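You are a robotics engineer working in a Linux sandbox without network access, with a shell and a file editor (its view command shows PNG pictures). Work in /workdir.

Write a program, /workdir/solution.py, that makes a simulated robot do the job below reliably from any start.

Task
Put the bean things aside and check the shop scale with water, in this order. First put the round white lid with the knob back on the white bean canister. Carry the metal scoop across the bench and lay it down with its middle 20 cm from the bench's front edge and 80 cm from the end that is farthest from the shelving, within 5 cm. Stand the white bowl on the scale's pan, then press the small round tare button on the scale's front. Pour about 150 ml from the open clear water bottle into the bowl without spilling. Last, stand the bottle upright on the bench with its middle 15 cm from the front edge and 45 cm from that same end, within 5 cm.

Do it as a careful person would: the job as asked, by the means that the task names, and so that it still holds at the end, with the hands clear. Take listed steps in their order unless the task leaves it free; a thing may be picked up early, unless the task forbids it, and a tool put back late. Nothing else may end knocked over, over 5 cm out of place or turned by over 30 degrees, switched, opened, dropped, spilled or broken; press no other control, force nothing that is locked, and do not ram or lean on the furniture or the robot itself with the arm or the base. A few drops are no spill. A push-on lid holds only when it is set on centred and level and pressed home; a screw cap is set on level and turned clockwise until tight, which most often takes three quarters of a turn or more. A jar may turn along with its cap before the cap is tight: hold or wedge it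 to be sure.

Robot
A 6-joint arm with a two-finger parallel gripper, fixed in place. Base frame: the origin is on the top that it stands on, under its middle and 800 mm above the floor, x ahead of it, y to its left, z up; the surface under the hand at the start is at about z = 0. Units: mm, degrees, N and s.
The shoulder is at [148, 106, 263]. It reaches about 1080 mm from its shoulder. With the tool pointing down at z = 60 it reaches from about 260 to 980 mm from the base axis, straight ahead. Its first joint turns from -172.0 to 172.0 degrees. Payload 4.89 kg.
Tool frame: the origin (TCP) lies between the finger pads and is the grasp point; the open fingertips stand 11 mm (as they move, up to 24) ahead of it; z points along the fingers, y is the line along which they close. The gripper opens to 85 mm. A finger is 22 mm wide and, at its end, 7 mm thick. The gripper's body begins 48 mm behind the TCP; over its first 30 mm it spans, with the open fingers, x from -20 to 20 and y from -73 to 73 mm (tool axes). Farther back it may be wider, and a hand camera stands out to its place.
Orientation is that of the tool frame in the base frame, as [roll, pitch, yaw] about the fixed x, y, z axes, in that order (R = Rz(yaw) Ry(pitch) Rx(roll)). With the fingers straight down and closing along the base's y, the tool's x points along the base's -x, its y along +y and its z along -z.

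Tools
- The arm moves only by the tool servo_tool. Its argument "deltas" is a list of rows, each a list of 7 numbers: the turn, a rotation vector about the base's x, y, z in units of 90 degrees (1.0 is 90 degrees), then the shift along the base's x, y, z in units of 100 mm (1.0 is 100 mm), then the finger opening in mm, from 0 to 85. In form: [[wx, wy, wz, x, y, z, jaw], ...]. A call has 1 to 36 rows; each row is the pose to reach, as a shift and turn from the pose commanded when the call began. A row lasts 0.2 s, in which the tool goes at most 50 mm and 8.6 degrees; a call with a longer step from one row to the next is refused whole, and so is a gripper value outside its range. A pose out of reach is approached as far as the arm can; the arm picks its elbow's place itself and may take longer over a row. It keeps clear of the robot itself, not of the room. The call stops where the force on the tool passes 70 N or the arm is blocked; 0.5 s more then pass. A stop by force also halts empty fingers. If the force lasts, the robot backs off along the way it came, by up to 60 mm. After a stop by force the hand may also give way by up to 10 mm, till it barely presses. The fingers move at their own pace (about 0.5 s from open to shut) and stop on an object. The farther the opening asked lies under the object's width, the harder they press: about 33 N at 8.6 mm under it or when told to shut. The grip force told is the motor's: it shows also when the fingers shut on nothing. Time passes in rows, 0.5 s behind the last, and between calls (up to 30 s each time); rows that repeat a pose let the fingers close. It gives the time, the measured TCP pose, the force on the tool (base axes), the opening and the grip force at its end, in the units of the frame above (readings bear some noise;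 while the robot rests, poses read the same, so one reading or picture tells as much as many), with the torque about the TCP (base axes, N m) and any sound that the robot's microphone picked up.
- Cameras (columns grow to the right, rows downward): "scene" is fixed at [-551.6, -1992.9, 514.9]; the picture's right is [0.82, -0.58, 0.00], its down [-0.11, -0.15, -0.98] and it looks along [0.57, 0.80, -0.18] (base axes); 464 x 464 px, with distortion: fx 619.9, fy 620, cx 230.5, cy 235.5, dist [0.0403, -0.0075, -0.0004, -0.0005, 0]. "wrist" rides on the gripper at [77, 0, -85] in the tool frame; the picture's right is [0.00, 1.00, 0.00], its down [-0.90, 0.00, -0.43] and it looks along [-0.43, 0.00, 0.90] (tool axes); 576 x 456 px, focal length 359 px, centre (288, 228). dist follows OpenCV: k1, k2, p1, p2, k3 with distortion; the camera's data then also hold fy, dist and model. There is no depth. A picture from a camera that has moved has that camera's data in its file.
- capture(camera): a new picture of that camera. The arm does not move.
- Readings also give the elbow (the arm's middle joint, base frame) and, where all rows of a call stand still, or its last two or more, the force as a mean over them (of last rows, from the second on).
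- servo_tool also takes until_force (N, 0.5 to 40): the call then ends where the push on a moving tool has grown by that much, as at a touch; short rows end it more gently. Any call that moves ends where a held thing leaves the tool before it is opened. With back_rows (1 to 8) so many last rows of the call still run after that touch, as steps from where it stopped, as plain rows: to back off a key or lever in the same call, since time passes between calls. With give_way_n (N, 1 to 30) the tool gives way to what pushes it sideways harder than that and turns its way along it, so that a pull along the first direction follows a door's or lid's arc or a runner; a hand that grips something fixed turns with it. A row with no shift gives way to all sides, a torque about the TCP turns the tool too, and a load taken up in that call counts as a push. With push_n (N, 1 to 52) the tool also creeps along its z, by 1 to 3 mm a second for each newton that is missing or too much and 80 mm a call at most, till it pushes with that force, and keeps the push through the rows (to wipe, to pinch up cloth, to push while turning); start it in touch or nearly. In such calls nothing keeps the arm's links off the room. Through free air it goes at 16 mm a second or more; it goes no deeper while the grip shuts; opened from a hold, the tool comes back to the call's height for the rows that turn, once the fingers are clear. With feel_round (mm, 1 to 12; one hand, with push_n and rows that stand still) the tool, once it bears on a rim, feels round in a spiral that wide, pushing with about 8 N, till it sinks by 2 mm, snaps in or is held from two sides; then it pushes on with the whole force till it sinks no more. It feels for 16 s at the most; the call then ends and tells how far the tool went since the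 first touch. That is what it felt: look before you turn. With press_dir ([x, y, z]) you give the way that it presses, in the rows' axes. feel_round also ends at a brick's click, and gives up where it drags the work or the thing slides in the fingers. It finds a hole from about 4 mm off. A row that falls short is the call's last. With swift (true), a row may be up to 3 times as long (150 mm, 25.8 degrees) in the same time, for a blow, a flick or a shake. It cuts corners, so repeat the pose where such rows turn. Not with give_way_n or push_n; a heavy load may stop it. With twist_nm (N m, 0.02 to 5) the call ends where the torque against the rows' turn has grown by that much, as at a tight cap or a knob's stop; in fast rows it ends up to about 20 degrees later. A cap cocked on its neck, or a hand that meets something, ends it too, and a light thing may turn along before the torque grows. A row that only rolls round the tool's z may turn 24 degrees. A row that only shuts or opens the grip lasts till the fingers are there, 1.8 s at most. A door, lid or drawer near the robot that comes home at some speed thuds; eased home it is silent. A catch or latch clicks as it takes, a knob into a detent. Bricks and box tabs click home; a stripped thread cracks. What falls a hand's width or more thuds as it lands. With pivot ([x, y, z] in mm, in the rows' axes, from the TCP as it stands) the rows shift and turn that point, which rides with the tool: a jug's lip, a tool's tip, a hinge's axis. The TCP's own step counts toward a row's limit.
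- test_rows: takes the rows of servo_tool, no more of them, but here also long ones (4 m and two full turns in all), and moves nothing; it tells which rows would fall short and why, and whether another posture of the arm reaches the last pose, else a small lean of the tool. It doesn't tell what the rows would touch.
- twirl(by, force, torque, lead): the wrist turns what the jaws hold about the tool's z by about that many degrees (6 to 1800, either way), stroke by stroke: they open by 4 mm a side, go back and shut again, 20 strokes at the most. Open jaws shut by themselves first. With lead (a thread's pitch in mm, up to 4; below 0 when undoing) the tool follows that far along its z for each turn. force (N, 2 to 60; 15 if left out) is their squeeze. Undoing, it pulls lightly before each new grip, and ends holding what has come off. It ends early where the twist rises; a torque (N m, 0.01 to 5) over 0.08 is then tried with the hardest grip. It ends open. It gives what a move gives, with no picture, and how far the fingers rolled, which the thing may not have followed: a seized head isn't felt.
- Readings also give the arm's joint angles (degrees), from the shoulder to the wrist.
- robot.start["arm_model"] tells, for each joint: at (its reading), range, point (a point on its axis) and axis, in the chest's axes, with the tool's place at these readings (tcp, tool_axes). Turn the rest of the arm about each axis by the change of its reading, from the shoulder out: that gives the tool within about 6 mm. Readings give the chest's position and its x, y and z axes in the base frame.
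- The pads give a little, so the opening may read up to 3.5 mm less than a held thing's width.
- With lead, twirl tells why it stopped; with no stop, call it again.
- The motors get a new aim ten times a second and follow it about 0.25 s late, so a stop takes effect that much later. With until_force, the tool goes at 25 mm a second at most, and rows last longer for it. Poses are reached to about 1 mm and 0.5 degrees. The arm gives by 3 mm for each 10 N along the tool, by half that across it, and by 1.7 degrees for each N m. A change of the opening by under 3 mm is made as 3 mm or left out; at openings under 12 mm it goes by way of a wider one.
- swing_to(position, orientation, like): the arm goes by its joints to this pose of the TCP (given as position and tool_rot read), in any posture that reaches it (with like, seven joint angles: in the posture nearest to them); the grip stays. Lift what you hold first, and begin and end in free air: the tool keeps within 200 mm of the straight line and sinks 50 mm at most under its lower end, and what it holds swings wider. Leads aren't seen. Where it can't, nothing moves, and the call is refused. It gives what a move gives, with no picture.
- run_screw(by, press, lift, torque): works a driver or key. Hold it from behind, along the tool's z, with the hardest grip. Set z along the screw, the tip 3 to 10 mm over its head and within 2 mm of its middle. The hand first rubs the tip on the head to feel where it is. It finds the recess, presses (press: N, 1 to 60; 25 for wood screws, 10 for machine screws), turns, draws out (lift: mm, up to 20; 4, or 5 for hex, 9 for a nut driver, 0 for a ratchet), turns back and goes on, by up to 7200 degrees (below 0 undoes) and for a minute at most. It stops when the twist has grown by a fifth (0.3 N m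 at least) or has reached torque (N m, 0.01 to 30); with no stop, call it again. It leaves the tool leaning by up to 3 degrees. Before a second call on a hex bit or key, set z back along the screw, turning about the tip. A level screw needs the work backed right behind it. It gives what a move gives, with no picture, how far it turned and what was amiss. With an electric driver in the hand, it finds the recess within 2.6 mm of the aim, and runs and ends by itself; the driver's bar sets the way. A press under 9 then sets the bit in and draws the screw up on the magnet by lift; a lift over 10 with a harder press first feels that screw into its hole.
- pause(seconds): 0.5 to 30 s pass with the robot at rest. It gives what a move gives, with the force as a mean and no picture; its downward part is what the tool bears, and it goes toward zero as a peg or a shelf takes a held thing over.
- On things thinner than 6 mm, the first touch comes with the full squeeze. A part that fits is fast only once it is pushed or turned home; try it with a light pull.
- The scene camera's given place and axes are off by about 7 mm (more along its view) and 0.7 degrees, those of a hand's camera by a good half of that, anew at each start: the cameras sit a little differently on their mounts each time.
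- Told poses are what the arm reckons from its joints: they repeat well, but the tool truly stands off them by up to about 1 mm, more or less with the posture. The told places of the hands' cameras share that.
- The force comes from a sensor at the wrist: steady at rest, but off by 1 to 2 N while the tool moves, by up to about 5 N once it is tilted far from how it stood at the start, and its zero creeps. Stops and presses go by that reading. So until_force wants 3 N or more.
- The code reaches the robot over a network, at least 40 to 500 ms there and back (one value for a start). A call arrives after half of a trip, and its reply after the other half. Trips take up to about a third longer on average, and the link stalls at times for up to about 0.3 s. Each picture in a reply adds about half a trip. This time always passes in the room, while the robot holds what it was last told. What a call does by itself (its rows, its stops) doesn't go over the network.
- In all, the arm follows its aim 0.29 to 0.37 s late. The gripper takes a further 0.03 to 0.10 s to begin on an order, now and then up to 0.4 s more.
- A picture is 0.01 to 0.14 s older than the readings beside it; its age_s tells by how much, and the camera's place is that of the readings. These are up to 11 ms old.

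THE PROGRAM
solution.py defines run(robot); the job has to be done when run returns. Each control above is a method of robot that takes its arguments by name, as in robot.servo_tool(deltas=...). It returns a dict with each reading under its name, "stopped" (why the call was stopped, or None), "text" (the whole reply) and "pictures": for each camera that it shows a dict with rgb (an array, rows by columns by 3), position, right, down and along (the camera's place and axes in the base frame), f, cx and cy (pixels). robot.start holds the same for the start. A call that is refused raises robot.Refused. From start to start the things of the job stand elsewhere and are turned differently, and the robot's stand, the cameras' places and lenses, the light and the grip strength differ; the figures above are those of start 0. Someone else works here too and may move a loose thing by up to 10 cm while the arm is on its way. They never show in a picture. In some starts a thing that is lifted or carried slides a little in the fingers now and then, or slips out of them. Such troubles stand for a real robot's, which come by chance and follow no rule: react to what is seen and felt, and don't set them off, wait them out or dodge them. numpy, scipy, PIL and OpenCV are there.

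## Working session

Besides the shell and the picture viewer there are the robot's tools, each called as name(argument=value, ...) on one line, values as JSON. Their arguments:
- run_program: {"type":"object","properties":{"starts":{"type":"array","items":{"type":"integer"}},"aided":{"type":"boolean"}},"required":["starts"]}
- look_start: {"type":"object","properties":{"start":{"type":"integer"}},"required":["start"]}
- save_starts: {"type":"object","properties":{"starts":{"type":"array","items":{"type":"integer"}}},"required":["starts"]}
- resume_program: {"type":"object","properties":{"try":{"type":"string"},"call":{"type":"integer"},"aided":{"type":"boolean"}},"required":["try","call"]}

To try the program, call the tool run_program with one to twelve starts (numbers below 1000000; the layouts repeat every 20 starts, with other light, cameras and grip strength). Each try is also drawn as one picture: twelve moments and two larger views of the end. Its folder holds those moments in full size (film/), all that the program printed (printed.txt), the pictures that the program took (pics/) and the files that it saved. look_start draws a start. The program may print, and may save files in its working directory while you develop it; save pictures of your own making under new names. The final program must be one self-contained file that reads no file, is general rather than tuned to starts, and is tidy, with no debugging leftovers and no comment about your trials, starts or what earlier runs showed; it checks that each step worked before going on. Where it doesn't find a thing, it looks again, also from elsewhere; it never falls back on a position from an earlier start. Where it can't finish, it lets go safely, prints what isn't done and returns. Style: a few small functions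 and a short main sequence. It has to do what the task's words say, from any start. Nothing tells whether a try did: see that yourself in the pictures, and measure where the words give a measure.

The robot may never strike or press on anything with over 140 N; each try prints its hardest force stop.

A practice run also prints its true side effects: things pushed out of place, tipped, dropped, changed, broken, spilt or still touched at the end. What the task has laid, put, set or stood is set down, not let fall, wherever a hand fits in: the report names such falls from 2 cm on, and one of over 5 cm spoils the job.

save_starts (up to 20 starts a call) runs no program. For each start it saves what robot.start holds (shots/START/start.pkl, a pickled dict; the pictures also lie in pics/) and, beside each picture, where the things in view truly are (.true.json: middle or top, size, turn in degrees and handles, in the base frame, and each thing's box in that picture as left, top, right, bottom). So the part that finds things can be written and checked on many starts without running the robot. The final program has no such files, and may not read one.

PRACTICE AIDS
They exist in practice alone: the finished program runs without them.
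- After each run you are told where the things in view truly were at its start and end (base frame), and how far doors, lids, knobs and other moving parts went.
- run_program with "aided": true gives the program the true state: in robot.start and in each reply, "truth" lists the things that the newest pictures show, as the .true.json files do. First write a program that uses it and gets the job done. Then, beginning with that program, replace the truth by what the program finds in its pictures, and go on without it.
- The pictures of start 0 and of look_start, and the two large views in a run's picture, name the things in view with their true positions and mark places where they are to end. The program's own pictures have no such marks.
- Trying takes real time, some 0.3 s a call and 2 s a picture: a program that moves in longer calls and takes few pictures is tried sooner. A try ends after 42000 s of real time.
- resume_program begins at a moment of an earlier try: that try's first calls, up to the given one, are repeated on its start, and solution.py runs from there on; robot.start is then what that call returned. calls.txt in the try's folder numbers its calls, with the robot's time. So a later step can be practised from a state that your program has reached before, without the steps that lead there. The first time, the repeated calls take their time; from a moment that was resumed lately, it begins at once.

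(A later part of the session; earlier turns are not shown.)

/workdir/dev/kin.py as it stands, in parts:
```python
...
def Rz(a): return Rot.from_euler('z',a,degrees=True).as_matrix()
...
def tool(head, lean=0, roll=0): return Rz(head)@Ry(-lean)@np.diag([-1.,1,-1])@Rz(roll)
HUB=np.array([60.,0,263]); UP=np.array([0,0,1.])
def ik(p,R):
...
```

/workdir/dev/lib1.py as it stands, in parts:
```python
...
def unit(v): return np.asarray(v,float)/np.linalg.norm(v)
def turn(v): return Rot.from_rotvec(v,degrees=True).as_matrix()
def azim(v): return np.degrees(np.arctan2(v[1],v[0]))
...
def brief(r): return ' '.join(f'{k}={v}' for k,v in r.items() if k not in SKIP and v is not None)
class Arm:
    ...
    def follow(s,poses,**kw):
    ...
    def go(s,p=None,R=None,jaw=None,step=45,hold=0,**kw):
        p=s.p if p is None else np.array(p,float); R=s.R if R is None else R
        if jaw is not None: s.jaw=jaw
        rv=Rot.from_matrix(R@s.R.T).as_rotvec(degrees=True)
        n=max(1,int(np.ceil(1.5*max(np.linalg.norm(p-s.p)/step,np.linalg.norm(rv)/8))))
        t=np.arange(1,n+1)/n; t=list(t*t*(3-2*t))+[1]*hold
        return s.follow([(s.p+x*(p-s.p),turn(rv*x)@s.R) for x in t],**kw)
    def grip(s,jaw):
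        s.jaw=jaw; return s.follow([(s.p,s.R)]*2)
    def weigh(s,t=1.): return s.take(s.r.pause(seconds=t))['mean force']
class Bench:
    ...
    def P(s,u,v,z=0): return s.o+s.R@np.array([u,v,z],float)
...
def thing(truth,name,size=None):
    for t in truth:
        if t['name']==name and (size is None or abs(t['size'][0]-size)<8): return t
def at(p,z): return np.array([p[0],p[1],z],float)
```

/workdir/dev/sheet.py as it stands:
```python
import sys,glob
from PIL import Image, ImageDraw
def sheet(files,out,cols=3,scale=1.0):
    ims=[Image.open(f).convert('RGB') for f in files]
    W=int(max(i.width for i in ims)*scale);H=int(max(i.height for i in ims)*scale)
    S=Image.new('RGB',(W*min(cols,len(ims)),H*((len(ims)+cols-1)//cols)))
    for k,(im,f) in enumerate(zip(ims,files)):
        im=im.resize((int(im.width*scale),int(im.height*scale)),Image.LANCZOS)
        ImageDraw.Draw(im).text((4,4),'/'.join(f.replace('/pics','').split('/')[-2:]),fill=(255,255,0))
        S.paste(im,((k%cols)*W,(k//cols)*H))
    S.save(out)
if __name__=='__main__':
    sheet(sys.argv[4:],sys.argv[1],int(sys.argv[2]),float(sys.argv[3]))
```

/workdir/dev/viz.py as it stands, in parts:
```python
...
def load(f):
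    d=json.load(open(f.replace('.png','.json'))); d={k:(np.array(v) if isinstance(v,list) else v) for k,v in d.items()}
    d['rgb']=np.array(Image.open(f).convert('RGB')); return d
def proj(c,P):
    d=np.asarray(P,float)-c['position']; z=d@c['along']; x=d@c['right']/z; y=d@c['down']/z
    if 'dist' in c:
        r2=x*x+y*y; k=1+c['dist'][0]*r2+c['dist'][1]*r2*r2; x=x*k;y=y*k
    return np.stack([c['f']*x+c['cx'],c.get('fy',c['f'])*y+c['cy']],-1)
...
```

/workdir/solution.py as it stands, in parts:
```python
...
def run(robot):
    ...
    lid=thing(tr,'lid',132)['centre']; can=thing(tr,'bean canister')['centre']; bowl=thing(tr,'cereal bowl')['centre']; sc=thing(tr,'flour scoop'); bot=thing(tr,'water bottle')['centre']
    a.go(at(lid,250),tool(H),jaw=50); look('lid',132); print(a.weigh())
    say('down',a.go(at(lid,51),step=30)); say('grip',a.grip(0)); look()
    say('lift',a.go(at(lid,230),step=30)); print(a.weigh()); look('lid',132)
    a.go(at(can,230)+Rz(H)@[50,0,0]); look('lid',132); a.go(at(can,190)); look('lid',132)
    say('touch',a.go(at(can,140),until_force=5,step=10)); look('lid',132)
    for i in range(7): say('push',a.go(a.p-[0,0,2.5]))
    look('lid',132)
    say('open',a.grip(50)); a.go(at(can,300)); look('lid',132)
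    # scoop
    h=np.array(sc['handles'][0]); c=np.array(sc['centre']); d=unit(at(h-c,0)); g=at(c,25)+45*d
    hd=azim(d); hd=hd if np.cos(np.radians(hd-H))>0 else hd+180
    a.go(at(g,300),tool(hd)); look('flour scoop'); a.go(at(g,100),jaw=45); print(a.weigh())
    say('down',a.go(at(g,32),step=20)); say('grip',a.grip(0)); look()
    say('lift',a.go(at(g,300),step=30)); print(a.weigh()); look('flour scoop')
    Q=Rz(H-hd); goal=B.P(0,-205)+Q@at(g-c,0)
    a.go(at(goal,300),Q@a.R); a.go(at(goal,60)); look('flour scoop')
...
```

run_program(starts=[0], aided=true)

```text
start 0: the program crashed; ended at 61 s after 41 calls; force stops 0; side effects: scoop is still touched; picture: runs/006_start0/film.png
truly, at the start (base frame, mm): bean canister middle [410.0, -274.0, 60.0], turned -51.0 degrees; flour scoop middle [389.0, -814.0, 21.0], turned 100.0 degrees; packing bench top top [267.0, -256.0, 0.0], turned -45.0 degrees; cereal bowl middle [533.0, -399.0, 34.0], turned 41.0 degrees; shop scale pan top [859.0, -526.0, 105.0], turned -45.0 degrees; shop scale tare button middle [786.0, -685.0, 64.0], slid to -0.0 (shut 0.0, open 2.0); water bottle middle [270.0, -608.0, 107.0], turned 47.0 degrees; price checker switch middle [595.0, -144.0, 284.0], turned to -7.0 degrees (shut -7.0, open 7.0); lid middle [728.0, -290.0, 59.0], turned 45.0 degrees; lid middle [299.0, -143.0, 22.0], turned -45.0 degrees; plastic bag middle [432.0, 7.0, 12.0], its own corners [[510.0, -166.0, 20.0], [614.0, -46.0, 24.0], [315.0, 189.0, 11.0], [232.0, 103.0, 18.0]], 68% lying open
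truly, at the end (base frame, mm): bean canister middle [410.0, -274.0, 60.0], turned -51.0 degrees; flour scoop middle [123.0, -398.0, 276.0], turned 136.0 degrees; packing bench top top [267.0, -256.0, 0.0], turned -45.0 degrees; cereal bowl middle [533.0, -399.0, 34.0], turned 41.0 degrees; shop scale pan top [859.0, -526.0, 105.0], turned -45.0 degrees; shop scale tare button middle [786.0, -685.0, 64.0], slid to -0.0 (shut 0.0, open 2.0); water bottle middle [270.0, -608.0, 107.0], turned 47.0 degrees; lid middle [142.0, -212.0, 7.0], turned -45.0 degrees; lid middle [410.0, -274.0, 128.0], turned -45.0 degrees
truly, parts that move: shop scale tare button slides from 0 (shut) to 2 (open) mm: -0 at the start, -0 to -0 on the way, -0 at the end; price checker switch turns from -7 (shut) to 7 (open) degrees: -7 at the start, -7 to -7 on the way, -7 at the end; left packing bench drawer slides from 0 (shut) to 620 (open) mm: 0 at the start, 0 to 0 on the way, 0 at the end; right packing bench drawer slides from 0 (shut) to 620 (open) mm: 0 at the start, 0 to 0 on the way, 0 at the end; top steel chest drawer slides from 0 (shut) to 455 (open) mm: 0 at the start, 0 to 0 on the way, 0 at the end
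sition=[410.0, -274.2, 155.9] force=[-6.8, 8.7, 40.4] moment=[0.18, 0.09, 0.03] opening=21.1 gripper_force=32.6
    {'name': 'lid', 'centre': [410.0, -274.0, 128.0], 'size': [132.0, 132.0, 44.0], 'yaw': -45.0, 'tilt': 0, 'foot_top_z': [106.0, 150.0], 'handles': [[410.0, -274.0, 145.0]]}
open time_s=36.2 position=[410.0, -274.2, 155.8] force=[-0.4, -0.5, 0.1] mean force=[-0.28, -0.33, 0.12] moment=[0.07, -0.05, 0.01] opening=49.5 gripper_force=0.1
    {'name': 'lid', 'centre': [410.0, -274.0, 128.0], 'size': [132.0, 132.0, 44.0], 'yaw': -45.0, 'tilt': 0, 'foot_top_z': [106.0, 150.0], 'handles': [[410.0, -274.0, 145.0]]}
    {'name': 'flour scoop', 'centre': [389.0, -814.0, 21.0], 'size': [219.0, 75.0, 41.0], 'yaw': 100.0, 'tilt': 0, 'foot_top_z': [0.0, 41.0], 'handles': [[376.0, -750.0, 25.0]]}
[-0.36, -0.54, 0.09]
down time_s=48.4 position=[380.1, -769.8, 32.0] force=[-0.2, -0.2, 0.4] moment=[0.02, -0.03, 0.01] opening=44.9 gripper_force=0.0
grip time_s=49.8 position=[380.0, -769.8, 32.2] force=[-0.5, -0.3, 0.8] mean force=[-0.25, -0.43, 0.37] moment=[0.11, -0.02, 0.01] opening=18.2 gripper_force=32.6
lift time_s=53.5 position=[380.0, -770.0, 299.4] force=[-0.4, -0.1, -1.6] moment=[0.08, -0.05, -0.01] opening=18.2 gripper_force=32.8
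[-0.39, -0.24, -1.58]
    {'name': 'flour scoop', 'centre': [392.0, -812.0, 288.0], 'size': [219.0, 75.0, 41.0], 'yaw': 103.0, 'tilt': 1, 'foot_top_z': [266.0, 309.0], 'handles': [[376.0, -749.0, 292.0]]}
Traceback (most recent call last):
  File "solution.py", line 98, in run
    a.go(at(goal,300),Q@a.R); a.go(at(goal,60)); look('flour scoop')
                              ~~~~^^^^^^^^^^^^^
  File "solution.py", line 60, in go
    return s.follow([(s.p+x*(p-s.p),turn(rv*x)@s.R) for x in t],**kw)
           ~~~~~~~~^^^^^^^^^^^^^^^^^^^^^^^^^^^^^^^^^^^^^^^^^^^^^^^^^^
  File "solution.py", line 50, in follow
    if any('out of reach' in x for x in r): raise RuntimeError(brief(r))
                                            ^^^^^^^^^^^^^^^^^^^^^^^^^^^^
RuntimeError: time_s=60.6 position=[89.3, -368.8, 289.4] force=[0.1, -0.3, -0.8] moment=[0.09, 0.04, 0.01] opening=18.2 gripper_force=33.1 out of reach, approached as far as the arm can=row 2 (row 2: the arm would meet the robot's body; short by 19.0 mm and 0.0 degrees)
```

```bash
cd /workdir; head -22 runs/006_start0/printed.txt | cut -c1-200; python3 dev/sheet.py dev/s.png 4 0.75 $(ls runs/006_start0/pics/*wrist.png | sed -n '3p;4p;6p;7p;8p;10p;12p') runs/006_start0/film/11*.png
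python3 - <<'E'
import sys; sys.path.insert(0,'dev')
from kin import *
for p in ([89.3,-368.8,289.4],[89,-369,300]):
  k=ik(np.array(p),tool(-45)); print(k[0].round(1),k[1])
E
```

```text
    {'name': 'lid', 'centre': [299.0, -143.0, 22.0], 'size': [132.0, 132.0, 44.0], 'yaw': -45.0, 'tilt': 0, 'foot_top_z': [0.0, 44.0], 'handles': [[299.0, -143.0, 39.0]]}
[0.19, -0.91, 0.13]
down time_s=13.4 position=[298.8, -143.0, 51.0] force=[-0.5, -0.3, 0.0] moment=[0.05, -0.06, 0.01] opening=50.2 gripper_force=0.0
grip time_s=15.5 position=[298.7, -142.8, 51.0] force=[-0.2, 0.0, -0.2] mean force=[-0.42, -0.37, 0.79] moment=[0.03, -0.01, 0.0] opening=21.1 gripper_force=33.1
lift time_s=18.2 position=[299.0, -143.1, 229.6] force=[-1.0, -0.1, -1.2] moment=[0.02, -0.14, -0.01] opening=21.1 gripper_force=32.9
[-0.7, 0.01, -1.18]
    {'name': 'lid', 'centre': [299.0, -143.0, 200.0], 'size': [132.0, 132.0, 44.0], 'yaw': -45.0, 'tilt': 0, 'foot_top_z': [178.0, 222.0], 'handles': [[299.0, -143.0, 218.0]]}
    {'name': 'lid', 'centre': [446.0, -309.0, 202.0], 'size': [132.0, 132.0, 44.0], 'yaw': -45.0, 'tilt': 0, 'foot_top_z': [180.0, 224.0], 'handles': [[446.0, -309.0, 219.0]]}
    {'name': 'lid', 'centre': [410.0, -274.0, 161.0], 'size': [132.0, 132.0, 44.0], 'yaw': -45.0, 'tilt': 0, 'foot_top_z': [139.0, 183.0], 'handles': [[410.0, -274.0, 179.0]]}
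touch stopped=stopped in row 6: the force on the tool changed by as much as was asked; the commanded pose now lies on the row's line, as far along as the tool got time_s=26.6 position=[410.1, -274.3, 
    {'name': 'lid', 'centre': [410.0, -274.0, 128.0], 'size': [132.0, 132.0, 44.0], 'yaw': -45.0, 'tilt': 0, 'foot_top_z': [106.0, 150.0], 'handles': [[410.0, -274.0, 146.0]]}
push time_s=27.7 position=[410.4, -274.5, 157.6] force=[-0.5, 0.3, 4.4] moment=[0.01, -0.04, 0.01] opening=21.1 gripper_force=32.8
push time_s=28.7 position=[410.1, -274.2, 156.6] force=[-0.1, 1.5, 10.9] moment=[0.07, 0.01, 0.01] opening=21.1 gripper_force=32.6 heard=snap
push time_s=29.9 position=[410.1, -274.2, 156.6] force=[-3.2, 3.4, 16.4] moment=[0.07, -0.03, 0.02] opening=21.1 gripper_force=32.6
push time_s=30.9 position=[410.2, -274.2, 156.6] force=[-4.4, 4.9, 24.3] moment=[0.17, 0.01, 0.01] opening=21.1 gripper_force=33.0
push time_s=31.9 position=[410.0, -274.2, 156.0] force=[-4.5, 5.7, 27.7] moment=[0.1, 0.02, 0.02] opening=21.1 gripper_force=33.1
push time_s=32.8 position=[410.0, -274.2, 155.9] force=[-6.6, 7.6, 35.1] moment=[0.15, -0.03, 0.02] opening=21.1 gripper_force=32.7
push time_s=33.8 position=[410.0, -274.2, 155.9] force=[-6.8, 8.7, 40.4] moment=[0.18, 0.09, 0.03] opening=21.1 gripper_force=32.6
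    {'name': 'lid', 'centre': [410.0, -274.0, 128.0], 'size': [132.0, 132.0, 44.0], 'yaw': -45.0, 'tilt': 0, 'foot_top_z': [106.0, 150.0], 'handles': [[410.0, -274.0, 145.0]]}
open time_s=36.2 position=[410.0, -274.2, 155.8] force=[-0.4, -0.5, 0.1] mean force=[-0.28, -0.33, 0.12] moment=[0.07, -0.05, 0.01] opening=49.5 gripper_force=0.1
    {'name': 'lid', 'centre': [410.0, -274.0, 128.0], 'size': [132.0, 132.0, 44.0], 'yaw': -45.0, 'tilt': 0, 'foot_top_z': [106.0, 150.0], 'handles': [[410.0, -274.0, 145.0]]}
    {'name': 'flour scoop', 'centre': [389.0, -814.0, 21.0], 'size': [219.0, 75.0, 41.0], 'yaw': 100.0, 'tilt': 0, 'foot_top_z': [0.0, 41.0], 'handles': [[376.0, -750.0, 25.0]]}
[-106.6  -16.6  127.3  110.7   90.   -61.6] {'w': array([  89.3, -368.8,  531.5]), 'w1': array([ -10.01575197, -235.21346845,  531.5       ]), 'elbow': array([ 94.63761782, 116.36287546, 670.28972077]), 'n': array([ 0.95843899, -0.28529755,  0.        ]), 'link': array([-0.28529755, -0.95843899, -0.        ]), 'd': np.float64(363.7579294894996)}
[-106.6  -17.2  126.1  108.9   90.   -61.6] {'w': array([  89. , -369. ,  542.1]), 'w1': array([ -10.22657873, -235.34721824,  542.1       ]), 'elbow': array([ 95.88028784, 120.24401709, 669.05292918]), 'n': array([ 0.95824838, -0.28593712,  0.        ]), 'link': array([-0.28593712, -0.95824838, -0.        ]), 'd': np.float64(371.7753293206898)}
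```

View /workdir/dev/s.png

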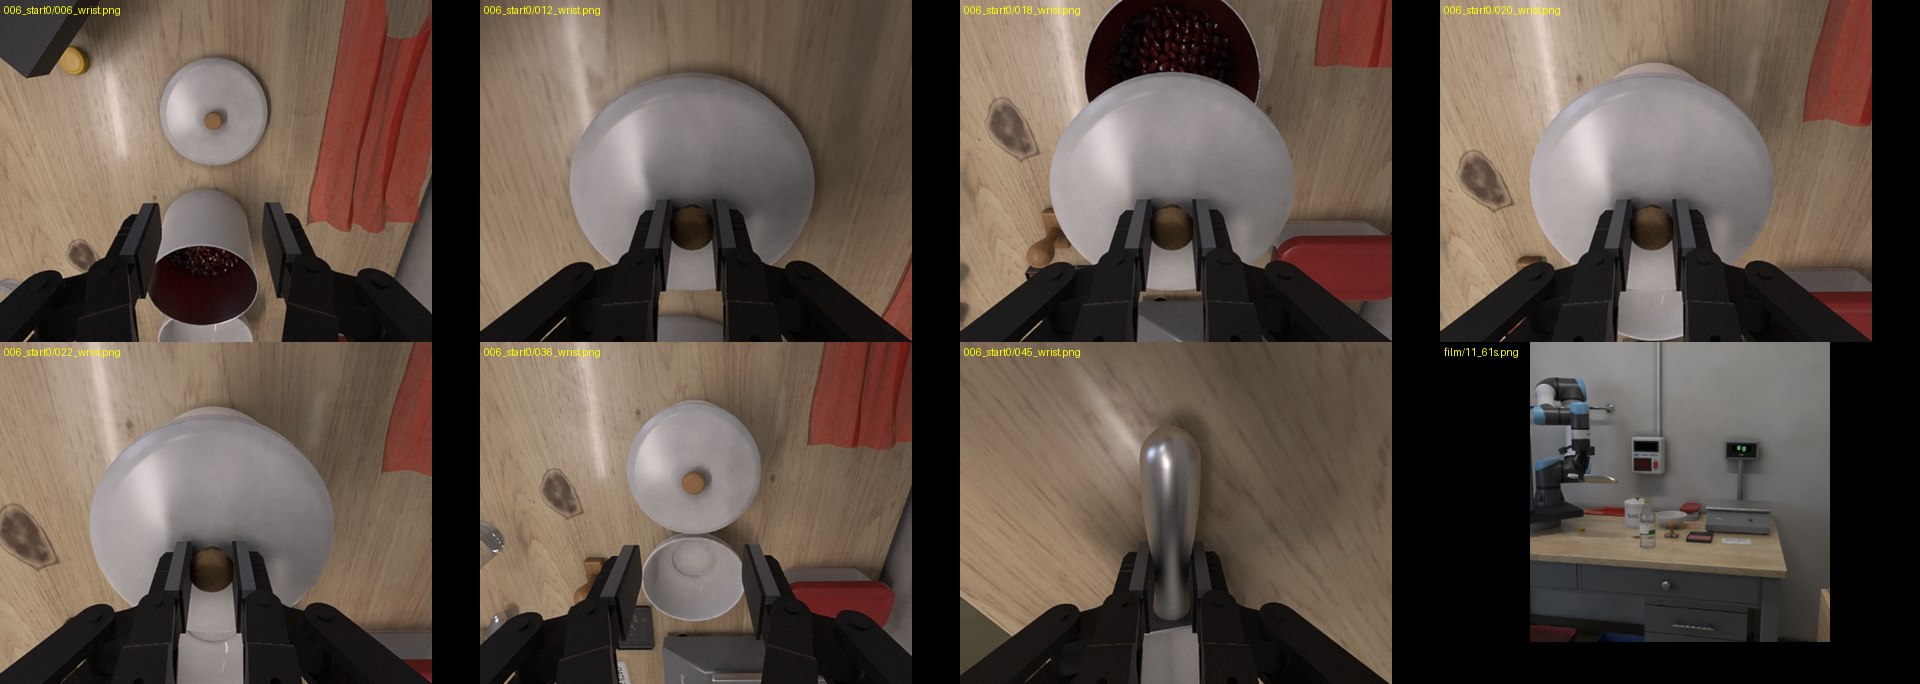

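```bash
cd /workdir
python3 - <<'E'
import sys; sys.path.insert(0,'dev')
from viz import *
ims=[]
for s in (1,13,16,0):
    c=load(f'shots/{s}/pics/000_scene.png'); im=cv2.resize(np.clip(c['rgb'][:, :232]*1.6,0,255).astype(np.uint8),None,fx=2,fy=2,interpolation=cv2.INTER_CUBIC)
    for x in range(-200,201,100):
        for y in range(-200,201,100):
            u=(proj(c,[x,y,100])*2).astype(int); cv2.circle(im,tuple(u.tolist()),2,(255,255,0),-1); cv2.putText(im,f'{x//100},{y//100}',tuple((u+3).tolist()),0,.35,(255,255,0))
    ims.append(im)
Image.fromarray(np.hstack(ims)).save('dev/s.png')
E
```

```text
(no output)
```

View /workdir/dev/s.png

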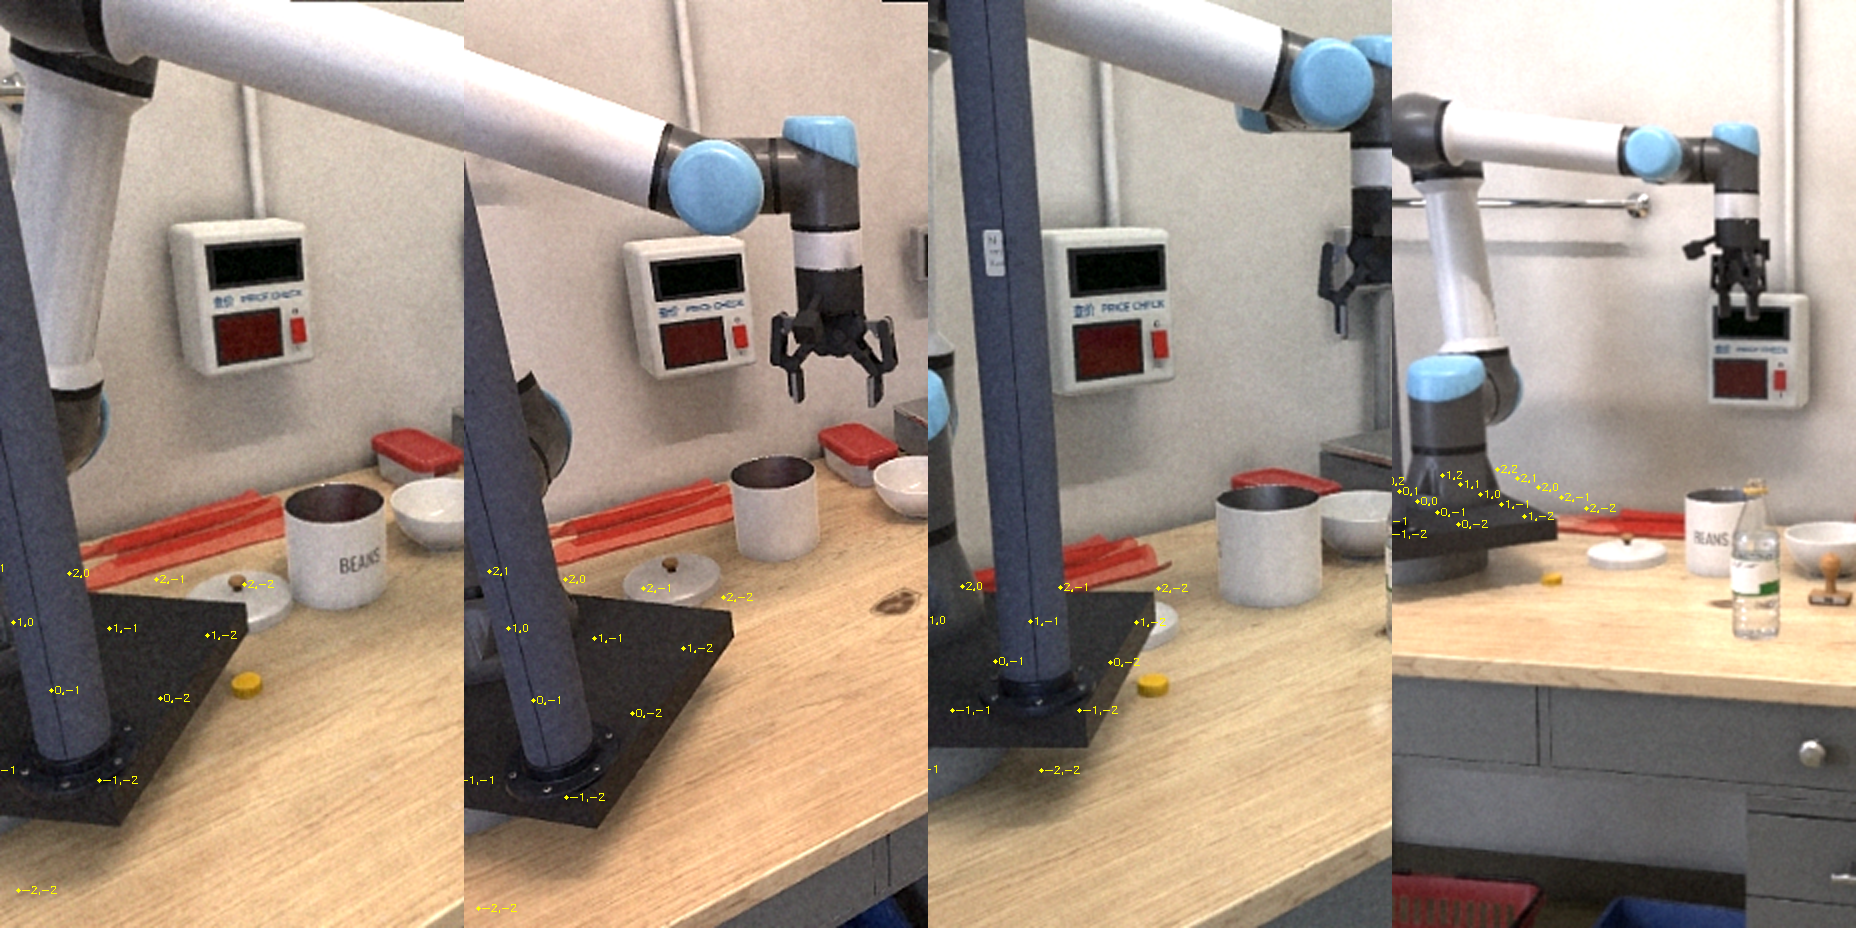

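```bash
cd /workdir
cat > dev/e4.py <<'E'
def run(robot):
    a=Arm(robot); B=Bench(robot.start['truth']); H=B.yaw; tr=robot.start['truth']
    def say(n,r): print(n,brief(r).replace('the commanded pose now lies on the row\'s line, as far along as the tool got',''))
    def look(n=None,size=None):
        tr=robot.capture(camera='wrist')['truth']
        if n: print('   ',thing(tr,n,size))
        return tr
    a.go(B.P(100,-50,400))
    bowl=thing(tr,'cereal bowl')['centre']; bot=thing(tr,'water bottle')['centre']
    e=Rz(H)[:,0]; R=tool(H,18,90); rim=at(bowl,68)-73*e; g=rim-4*R[:,2]
    a.go(at(g,300),R); look('cereal bowl'); a.go(g-70*R[:,2],jaw=40); print(a.weigh())
    say('down',a.go(g,step=20)); say('grip',a.grip(0)); look('cereal bowl')
    say('lift',a.go(g+[0,0,140],step=30)); print(a.weigh()); look('cereal bowl')
    goal=g+at(B.P(600,220)-at(bowl,0),105)
    a.go(goal+[0,0,35],step=30); look('cereal bowl')
    say('touch',a.go(goal-[0,0,15],until_force=4,step=10)); say('open',a.grip(40)); a.go(a.p-70*R[:,2]); look('cereal bowl'); robot.capture(camera='scene')
    a.go(B.P(480,50,380),tool(H+50,60),jaw=85); look()
    b=B.P(671,64,66); n=B.R@[0,-.51,.86]; z=unit(B.R@[.55,.35,-.78]); x=unit(np.cross(z,n)); R=np.column_stack([x,np.cross(z,x),z])
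    if abs(ik(b-24*z,R)[0][5])>100: R=R@Rz(180)
    print(ik(b-24*z,R)[0])
    edge=7*unit(-n+(n@z)*z)
    g=b-24*z-edge
    a.go(g+120*n-40*e,R,jaw=0); look('shop scale tare button'); a.go(g+20*n); look()
    say('touch',a.go(g-10*n,until_force=3,step=5)); print((a.p-g)@n); look('shop scale tare button')
    for i in range(4): say('push',a.go(a.p-1.5*n)); print(thing(a.last['truth'],'shop scale tare button')['now'])
    a.go(g+120*n-40*e); a.go(B.P(480,50,380),tool(H+50,60),jaw=85); look()
    th=27; gz=98; hd=azim(np.array(bot)-HUB); R=tool(hd,90-th); d=Rz(hd)[:,0]; g=at(bot,gz)-6*d
    a.go(g-30*d+[0,0,200],R); look(); a.go(g-30*d); print(a.weigh()); look(); say('in',a.go(g,step=20)); say('grip',a.grip(55)); look('water bottle')
    say('lift',a.go(g+[0,0,150],step=25)); print(a.weigh()); look('water bottle')
E
cat dev/kin.py dev/lib1.py dev/e4.py > solution.py
```

```text
(no output)
```

run_program(starts=[0], aided=true)

```text
start 0: the program ran to its end; ended at 73 s after 44 calls; force stops 1, the hardest at 79 N; side effects: water is still touched; picture: runs/007_start0/film.png
truly, at the start (base frame, mm): bean canister middle [410.0, -274.0, 60.0], turned -51.0 degrees; flour scoop middle [389.0, -814.0, 21.0], turned 100.0 degrees; packing bench top top [267.0, -256.0, 0.0], turned -45.0 degrees; cereal bowl middle [533.0, -399.0, 34.0], turned 41.0 degrees; shop scale pan top [859.0, -526.0, 105.0], turned -45.0 degrees; shop scale tare button middle [786.0, -685.0, 64.0], slid to -0.0 (shut 0.0, open 2.0); water bottle middle [270.0, -608.0, 107.0], turned 47.0 degrees; price checker switch middle [595.0, -144.0, 284.0], turned to -7.0 degrees (shut -7.0, open 7.0); lid middle [728.0, -290.0, 59.0], turned 45.0 degrees; lid middle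 [299.0, -143.0, 22.0], turned -45.0 degrees; plastic bag middle [432.0, 7.0, 12.0], its own corners [[510.0, -166.0, 20.0], [614.0, -46.0, 24.0], [315.0, 189.0, 11.0], [232.0, 103.0, 18.0]], 68% lying open
truly, at the end (base frame, mm): bean canister middle [417.0, -279.0, 60.0], turned -52.0 degrees; flour scoop middle [389.0, -814.0, 21.0], turned 100.0 degrees; packing bench top top [267.0, -256.0, 0.0], turned -45.0 degrees; cereal bowl middle [533.0, -399.0, 34.0], turned 41.0 degrees; shop scale pan top [859.0, -526.0, 105.0], turned -45.0 degrees; shop scale tare button middle [786.0, -685.0, 64.0], slid to -0.0 (shut 0.0, open 2.0); water bottle middle [271.0, -609.0, 255.0], turned 47.0 degrees; rubber stamp middle [439.0, -537.0, 39.0], turned -45.0 degrees; ink pad middle [537.0, -622.0, 8.0], turned -45.0 degrees; right packing bench drawer middle [460.0, -569.0, -128.0], slid to 0.0 (shut 0.0, open 620.0)
truly, parts that move: shop scale tare button slides from 0 (shut) to 2 (open) mm: -0 at the start, -0 to 2 on the way, -0 at the end; price checker switch turns from -7 (shut) to 7 (open) degrees: -7 at the start, -7 to -7 on the way, -7 at the end; right packing bench drawer slides from 0 (shut) to 620 (open) mm: 0 at the start, 0 to 0 on the way, 0 at the end
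me': 'cereal bowl', 'centre': [533.0, -399.0, 34.0], 'size': [150.0, 148.0, 68.0], 'yaw': 41.0, 'tilt': 0, 'foot_top_z': [0.0, 68.0]}
[-58.14747706  72.75019     42.80195978 145.86187931  62.72018639
 -76.53080961]
    {'name': 'shop scale tare button', 'centre': [786.0, -685.0, 64.0], 'handles': [[786.0, -685.0, 66.0]], 'moves': 'slides', 'axis': [0.36, 0.36, -0.86], 'now': -0.0, 'shut_open': [0.0, 2.0]}
touch stopped=stopped in row 9: the force on the tool changed by as much as was asked;  time_s=48.5 position=[775.1, -686.7, 83.2] force=[-0.4, -0.7, 0.4] moment=[-0.11, -0.05, -0.05] opening=0.0 gripper_force=24.6 heard=click stops so far=1, the hardest at 79 N stopped in row 9=the force on the tool changed by as much as was asked; 
-4.535276869590712
    {'name': 'shop scale tare button', 'centre': [787.0, -684.0, 63.0], 'handles': [[786.0, -685.0, 64.0]], 'moves': 'slides', 'axis': [0.36, 0.36, -0.86], 'now': 1.4, 'shut_open': [0.0, 2.0]}
push time_s=49.7 position=[775.3, -686.5, 82.7] force=[-0.7, -1.9, 0.2] moment=[-0.11, -0.1, -0.04] opening=0.0 gripper_force=24.5 stops so far=1, the hardest at 79 N
2.0
push time_s=50.7 position=[775.1, -686.3, 82.5] force=[-0.9, -1.5, 2.5] moment=[-0.11, -0.03, -0.08] opening=0.0 gripper_force=24.6 stops so far=1, the hardest at 79 N
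2.0
push time_s=51.7 position=[775.2, -686.1, 82.3] force=[-1.9, -2.9, 3.8] moment=[-0.16, -0.06, -0.08] opening=0.0 gripper_force=24.6 stops so far=1, the hardest at 79 N
2.0
push time_s=52.7 position=[775.3, -686.0, 82.2] force=[-2.2, -2.8, 5.5] moment=[-0.13, -0.06, -0.08] opening=0.0 gripper_force=24.9 stops so far=1, the hardest at 79 N
2.0
[1.66, 1.01, -0.63]
in time_s=66.6 position=[267.0, -602.3, 98.3] force=[0.8, 1.0, -0.3] moment=[-0.08, 0.03, -0.1] opening=85.1 gripper_force=0.0 stops so far=1, the hardest at 79 N
grip time_s=68.0 position=[267.4, -602.0, 98.9] force=[0.5, 1.1, 1.0] mean force=[0.82, 1.16, 0.56] moment=[-0.15, 0.0, -0.1] opening=58.7 gripper_force=11.5 stops so far=1, the hardest at 79 N
    {'name': 'water bottle', 'centre': [270.0, -609.0, 107.0], 'size': [64.0, 64.0, 213.0], 'yaw': 47.0, 'tilt': 0, 'foot_top_z': [0.0, 213.0]}
lift time_s=70.7 position=[267.7, -602.3, 247.3] force=[0.9, 0.5, -5.5] moment=[-0.13, -0.02, -0.09] opening=58.7 gripper_force=12.2 stops so far=1, the hardest at 79 N
[0.95, 0.59, -5.66]
    {'name': 'water bottle', 'centre': [271.0, -609.0, 255.0], 'size': [64.0, 64.0, 213.0], 'yaw': 47.0, 'tilt': 0, 'foot_top_z': [148.0, 362.0]}
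```

```bash
cd /workdir; head -12 runs/007_start0/printed.txt | cut -c1-330; python3 dev/sheet.py dev/s.png 4 0.75 $(ls runs/007_start0/pics/*wrist.png | sed -n '2p;3p;7p;8p;9p;12p;13p;15p'); tail -3 runs/007_start0/calls.txt
```

```text
    {'name': 'cereal bowl', 'centre': [533.0, -399.0, 34.0], 'size': [150.0, 148.0, 68.0], 'yaw': 41.0, 'tilt': 0, 'foot_top_z': [0.0, 68.0]}
[-0.03, 0.77, 4.43]
down stopped=stopped in row 6: the force on the tool passed its limit at 79 N (the readings are from after the stop); the commanded pose is now the measured one time_s=14.8 position=[481.3, -346.7, 109.5] force=[-1.8, 2.6, 6.2] moment=[0.12, 0.09, -0.01] opening=54.5 gripper_force=2.5 stops so far=1, the hardest at 79 N stopped 
grip time_s=20.8 position=[480.9, -346.1, 112.9] force=[-0.4, 2.5, 6.4] mean force=[-0.55, 2.16, 6.31] moment=[0.01, 0.18, -0.06] opening=34.0 gripper_force=14.7 stops so far=1, the hardest at 79 N
    {'name': 'cereal bowl', 'centre': [533.0, -399.0, 34.0], 'size': [150.0, 148.0, 68.0], 'yaw': 41.0, 'tilt': 0, 'foot_top_z': [0.0, 68.0]}
lift time_s=22.7 position=[481.2, -346.4, 209.7] force=[0.3, 0.2, -1.1] moment=[-0.05, 0.0, 0.0] opening=34.0 gripper_force=14.3 stops so far=1, the hardest at 79 N
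[0.36, 0.04, -1.05]
    {'name': 'cereal bowl', 'centre': [533.0, -399.0, 34.0], 'size': [150.0, 148.0, 68.0], 'yaw': 41.0, 'tilt': 0, 'foot_top_z': [0.0, 68.0]}
    {'name': 'cereal bowl', 'centre': [533.0, -399.0, 34.0], 'size': [150.0, 148.0, 68.0], 'yaw': 41.0, 'tilt': 0, 'foot_top_z': [0.0, 68.0]}
touch time_s=32.0 position=[793.8, -472.3, 162.0] force=[0.5, -0.1, -0.2] moment=[0.01, 0.05, 0.03] opening=34.0 gripper_force=15.2 stops so far=1, the hardest at 79 N
open time_s=33.6 position=[793.8, -472.3, 161.9] force=[0.3, -0.1, 0.1] mean force=[0.29, 0.1, -0.12] moment=[0.03, 0.03, 0.03] opening=40.3 gripper_force=0.0 stops so far=1, the hardest at 79 N
    {'name': 'cereal bowl', 'centre': [533.0, -399.0, 34.0], 'size': [150.0, 148.0, 68.0], 'yaw': 41.0, 'tilt': 0, 'foot_top_z': [0.0, 68.0]}
42 70.7 s servo_tool
43 72.3 s pause
44 72.5 s capture
```

View /workdir/dev/s.png

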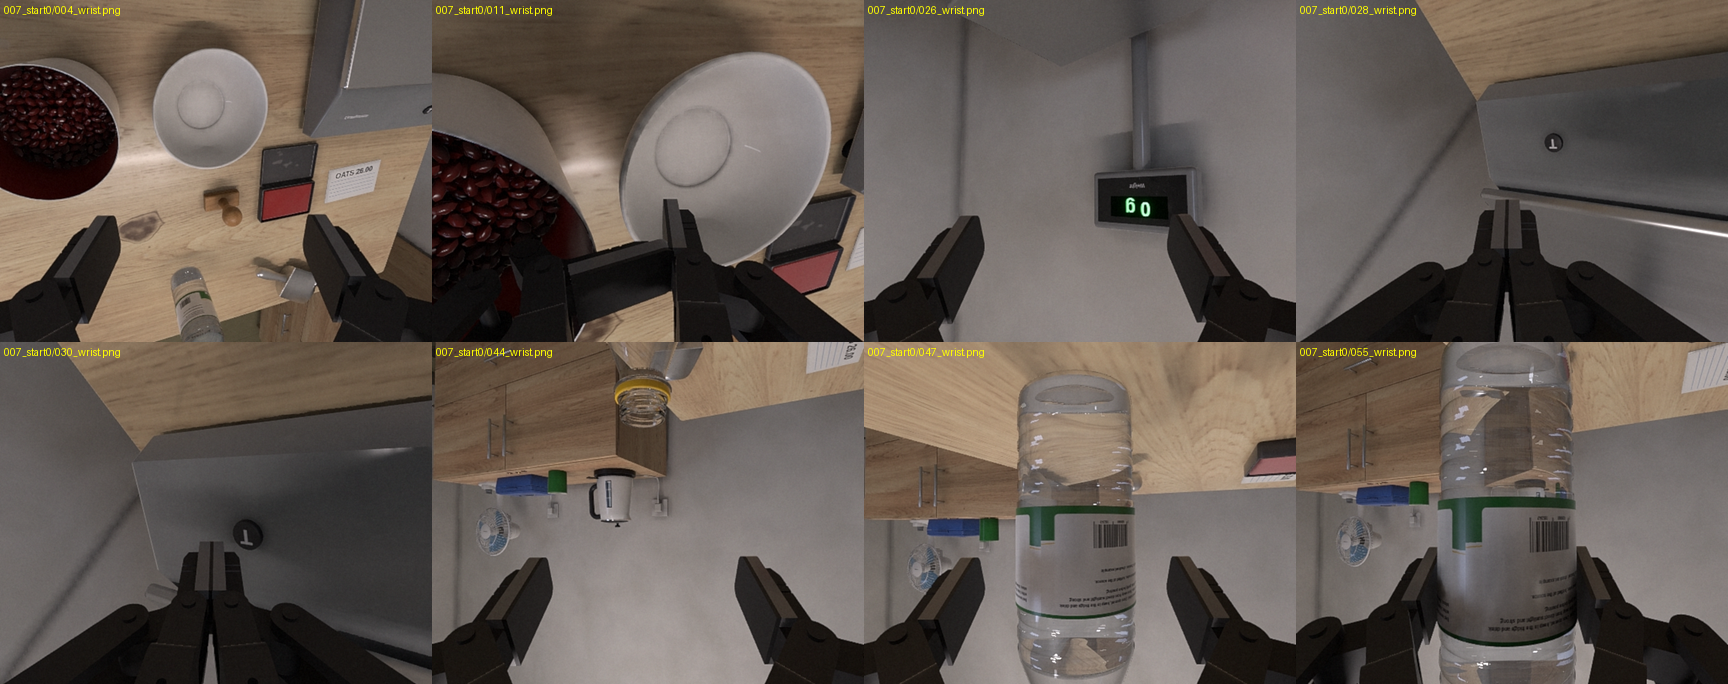

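```bash
cd /workdir
python3 - <<'E'
s=open('dev/e4.py').read()
s=s.replace("e=Rz(H)[:,0]; R=tool(H,18,90)","e=Rz(H+80)[:,0]; R=tool(H+80,18,90)")
s=s.replace("goal=g+at(B.P(600,220)-at(bowl,0),105)","Q=Rz(-60); R=Q@R; goal=B.P(600,220,105)+Q@(g-at(bowl,0)); e=Rz(H)[:,0]")
s=s.replace("a.go(goal+[0,0,35],step=30)","a.go(goal+[0,0,35],R,step=30)")
s=s.replace("    for i in range(4): say('push',a.go(a.p-1.5*n)); print(thing(a.last['truth'],'shop scale tare button')['now'])\n","")
s=s.replace("a.grip(55)","a.grip(50)")
s+='''    bw=B.P(600,220); E=H+95; delta=70
    def pose(al):
        T=turn(al*Rz(E)[:,1]); ee=Rz(E)[:,0]
        lip=bw-20*ee+[0,0,np.interp(al,[0,50,60,75,85,95],[350,268,250,227,213,205])]-ee*np.interp(al,[0,50],[110,0])
        R=T@tool(E-delta,90-th)
        return lip-T@(12*ee+[0,0,212-gz]+6*Rz(E-delta)[:,0]),R
    a.go(*pose(0),step=25); print(a.weigh())
    a.follow([pose(x) for x in np.arange(2,51,2.)]); print(50,a.weigh()); robot.capture(camera='scene')
'''
open('dev/e4.py','w').write(s)
E
cat dev/kin.py dev/lib1.py dev/e4.py > solution.py
```

```text
(no output)
```

run_program(starts=[0], aided=true)

```text
start 0: the program ran to its end; ended at 76 s after 45 calls; force stops 0; side effects: water tipped; water is still touched; picture: runs/008_start0/film.png
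truly, at the start (base frame, mm): bean canister middle [410.0, -274.0, 60.0], turned -51.0 degrees; flour scoop middle [389.0, -814.0, 21.0], turned 100.0 degrees; packing bench top top [267.0, -256.0, 0.0], turned -45.0 degrees; cereal bowl middle [533.0, -399.0, 34.0], turned 41.0 degrees; shop scale pan top [859.0, -526.0, 105.0], turned -45.0 degrees; shop scale tare button middle [786.0, -685.0, 64.0], slid to -0.0 (shut 0.0, open 2.0); water bottle middle [270.0, -608.0, 107.0], turned 47.0 degrees; price checker switch middle [595.0, -144.0, 284.0], turned to -7.0 degrees (shut -7.0, open 7.0); lid middle [728.0, -290.0, 59.0], turned 45.0 degrees; lid middle [299.0, -143.0, 22.0], turned -45.0 degrees; plastic bag middle [432.0, 7.0, 12.0], its own corners [[510.0, -166.0, 20.0], [614.0, -46.0, 24.0], [315.0, 189.0, 11.0], [232.0, 103.0, 18.0]], 68% lying open
truly, at the end (base frame, mm): bean canister middle [410.0, -274.0, 60.0], turned -51.0 degrees; flour scoop middle [389.0, -814.0, 21.0], turned 100.0 degrees; packing bench top top [267.0, -256.0, 0.0], turned -45.0 degrees; cereal bowl middle [847.0, -524.0, 139.0], turned -19.0 degrees; shop scale tare button middle [786.0, -685.0, 64.0], slid to -0.0 (shut 0.0, open 2.0); water bottle middle [778.0, -609.0, 208.0], turned 109.0 degrees; shop scale middle [845.0, -541.0, 210.0], turned -45.0 degrees; price card middle [633.0, -753.0, 1.0], turned -42.0 degrees; ink pad middle [537.0, -622.0, 8.0], turned -45.0 degrees; lid middle [728.0, -290.0, 59.0], turned 45.0 degrees; food box middle [728.0, -290.0, 30.0], turned 45.0 degrees; rubber stamp middle [439.0, -537.0, 39.0], turned -45.0 degrees
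truly, parts that move: shop scale tare button slides from 0 (shut) to 2 (open) mm: -0 at the start, -0 to 1.5 on the way, -0 at the end; price checker switch turns from -7 (shut) to 7 (open) degrees: -7 at the start, -7 to -7 on the way, -7 at the end; right packing bench drawer slides from 0 (shut) to 620 (open) mm: 0 at the start, 0 to 0 on the way, 0 at the end
er_force=30.7
[-0.06, 0.17, -4.44]
    {'name': 'cereal bowl', 'centre': [532.0, -398.0, 172.0], 'size': [150.0, 148.0, 68.0], 'yaw': 42.0, 'tilt': 1, 'foot_top_z': [137.0, 208.0]}
    {'name': 'cereal bowl', 'centre': [846.0, -523.0, 173.0], 'size': [150.0, 148.0, 68.0], 'yaw': -19.0, 'tilt': 1, 'foot_top_z': [138.0, 208.0]}
touch stopped=stopped in row 7: the force on the tool changed by as much as was asked;  time_s=23.9 position=[778.9, -494.0, 176.2] force=[0.8, -0.3, -1.4] moment=[0.04, 0.18, 0.02] opening=5.0 gripper_force=30.8 stopped in row 7=the force on the tool changed by as much as was asked; 
open time_s=25.5 position=[779.0, -494.0, 177.0] force=[0.3, 0.3, -0.4] mean force=[0.34, 0.1, -0.74] moment=[-0.04, 0.02, 0.01] opening=39.9 gripper_force=0.0
    {'name': 'cereal bowl', 'centre': [847.0, -524.0, 139.0], 'size': [150.0, 148.0, 68.0], 'yaw': -19.0, 'tilt': 0, 'foot_top_z': [105.0, 173.0]}
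[-58.14747706  72.75019     42.80195978 145.86187931  62.72018639
 -76.53080961]
    {'name': 'shop scale tare button', 'centre': [786.0, -685.0, 64.0], 'handles': [[786.0, -685.0, 66.0]], 'moves': 'slides', 'axis': [0.36, 0.36, -0.86], 'now': -0.0, 'shut_open': [0.0, 2.0]}
touch stopped=stopped in row 10: the force on the tool changed by as much as was asked;  time_s=39.9 position=[774.5, -686.5, 83.0] force=[-0.1, 0.0, 0.5] moment=[-0.18, -0.03, -0.09] opening=0.0 gripper_force=25.5 heard=click stopped in row 10=the force on the tool changed by as much as was asked; 
-4.563027086228667
    {'name': 'shop scale tare button', 'centre': [787.0, -684.0, 63.0], 'handles': [[786.0, -685.0, 64.0]], 'moves': 'slides', 'axis': [0.36, 0.36, -0.86], 'now': 1.4, 'shut_open': [0.0, 2.0]}
[0.8, 0.43, -0.33]
in time_s=53.9 position=[267.9, -602.0, 98.3] force=[1.4, 1.1, -1.0] moment=[-0.16, 0.02, -0.18] opening=85.1 gripper_force=0.0
grip time_s=56.0 position=[267.7, -601.7, 99.4] force=[1.6, 3.1, 2.4] mean force=[0.74, 2.67, 2.01] moment=[-0.09, -0.08, -0.11] opening=56.8 gripper_force=20.4
    {'name': 'water bottle', 'centre': [271.0, -609.0, 107.0], 'size': [64.0, 64.0, 213.0], 'yaw': 47.0, 'tilt': 1, 'foot_top_z': [0.0, 214.0]}
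lift time_s=58.7 position=[268.5, -602.6, 247.1] force=[1.4, 0.9, -5.0] moment=[-0.1, 0.04, -0.18] opening=56.8 gripper_force=20.0
[1.23, 1.02, -5.09]
    {'name': 'water bottle', 'centre': [271.0, -610.0, 254.0], 'size': [64.0, 64.0, 213.0], 'yaw': 47.0, 'tilt': 1, 'foot_top_z': [147.0, 361.0]}
[0.34, 1.65, -6.7]
50 [1.12, 0.98, -6.08]
```

```bash
cd /workdir; head -6 runs/008_start0/printed.txt | cut -c1-200; cat > dev/e5.py <<'E'
def run(robot):
    a=Arm(robot); a.jaw=50; B=Bench([{'name':'shop scale pan','top':[859,-526,105],'yaw':-45}]); H=B.yaw
    th=27; gz=98; bw=B.P(600,220); E=H+95; delta=70
    def pose(al):
        T=turn(al*Rz(E)[:,1]); ee=Rz(E)[:,0]
        lip=bw-20*ee+[0,0,np.interp(al,[0,50,60,75,85,95],[350,268,250,227,213,205])]-ee*np.interp(al,[0,50],[110,0])
        R=T@tool(E-delta,90-th)
        return lip-T@(12*ee+[0,0,212-gz]+6*Rz(E-delta)[:,0]),R
    last=50
    for al in [56,60,63,66,69,72,74,76,78,80,82,84,86,88]:
        r=a.follow([pose(x) for x in np.linspace(last,al,4)[1:]]); last=al
        w=[a.weigh(1.)[2] for i in range(3)]; c=robot.capture(camera='scene'); t=thing(c['truth'],'water bottle')
        print(al,r.get('heard'),w,t and t['tilt'],round(c['time_s']))
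    print([t for t in c['truth'] if t['name'] in('water bottle','cereal bowl','shop scale')])
    a.follow([pose(x) for x in np.linspace(last,50,10)[1:]]); print(a.weigh()); robot.capture(camera='scene'); robot.capture(camera='wrist')
    a.follow([pose(x) for x in np.linspace(50,0,16)[1:]]); print(a.weigh())
    hd=H-15; R=tool(hd,90-th); g=B.P(350,-255,gz)-6*Rz(hd)[:,0]
    a.go(g+[0,0,150],R,step=30); a.go(g+[0,0,15],step=30); print(brief(a.go(g-[0,0,15],until_force=4,step=8))); print(brief(a.grip(85)))
    a.go(a.p-40*Rz(hd)[:,0]); a.go(a.p+[0,0,200]); a.go(B.P(480,100,380),tool(H+50,60)); robot.capture(camera='wrist'); robot.capture(camera='scene')
E
cat dev/kin.py dev/lib1.py dev/e5.py > solution.py
```

```text
    {'name': 'cereal bowl', 'centre': [533.0, -399.0, 34.0], 'size': [150.0, 148.0, 68.0], 'yaw': 41.0, 'tilt': 0, 'foot_top_z': [0.0, 68.0]}
[-0.12, -0.27, -0.9]
down time_s=11.3 position=[472.1, -442.0, 71.8] force=[-0.1, 0.0, -1.3] moment=[0.03, -0.06, 0.03] opening=39.6 gripper_force=0.0
grip time_s=12.9 position=[472.8, -442.5, 71.9] force=[-0.6, -1.2, -1.0] mean force=[-0.48, -0.59, -1.02] moment=[0.07, -0.04, -0.03] opening=4.3 gripper_force=30.5
    {'name': 'cereal bowl', 'centre': [533.0, -399.0, 34.0], 'size': [150.0, 148.0, 68.0], 'yaw': 41.0, 'tilt': 0, 'foot_top_z': [0.0, 68.0]}
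lift time_s=15.4 position=[471.8, -441.0, 211.6] force=[-0.2, 0.3, -4.9] moment=[-0.15, 0.11, -0.02] opening=5.0 gripper_force=30.7
```

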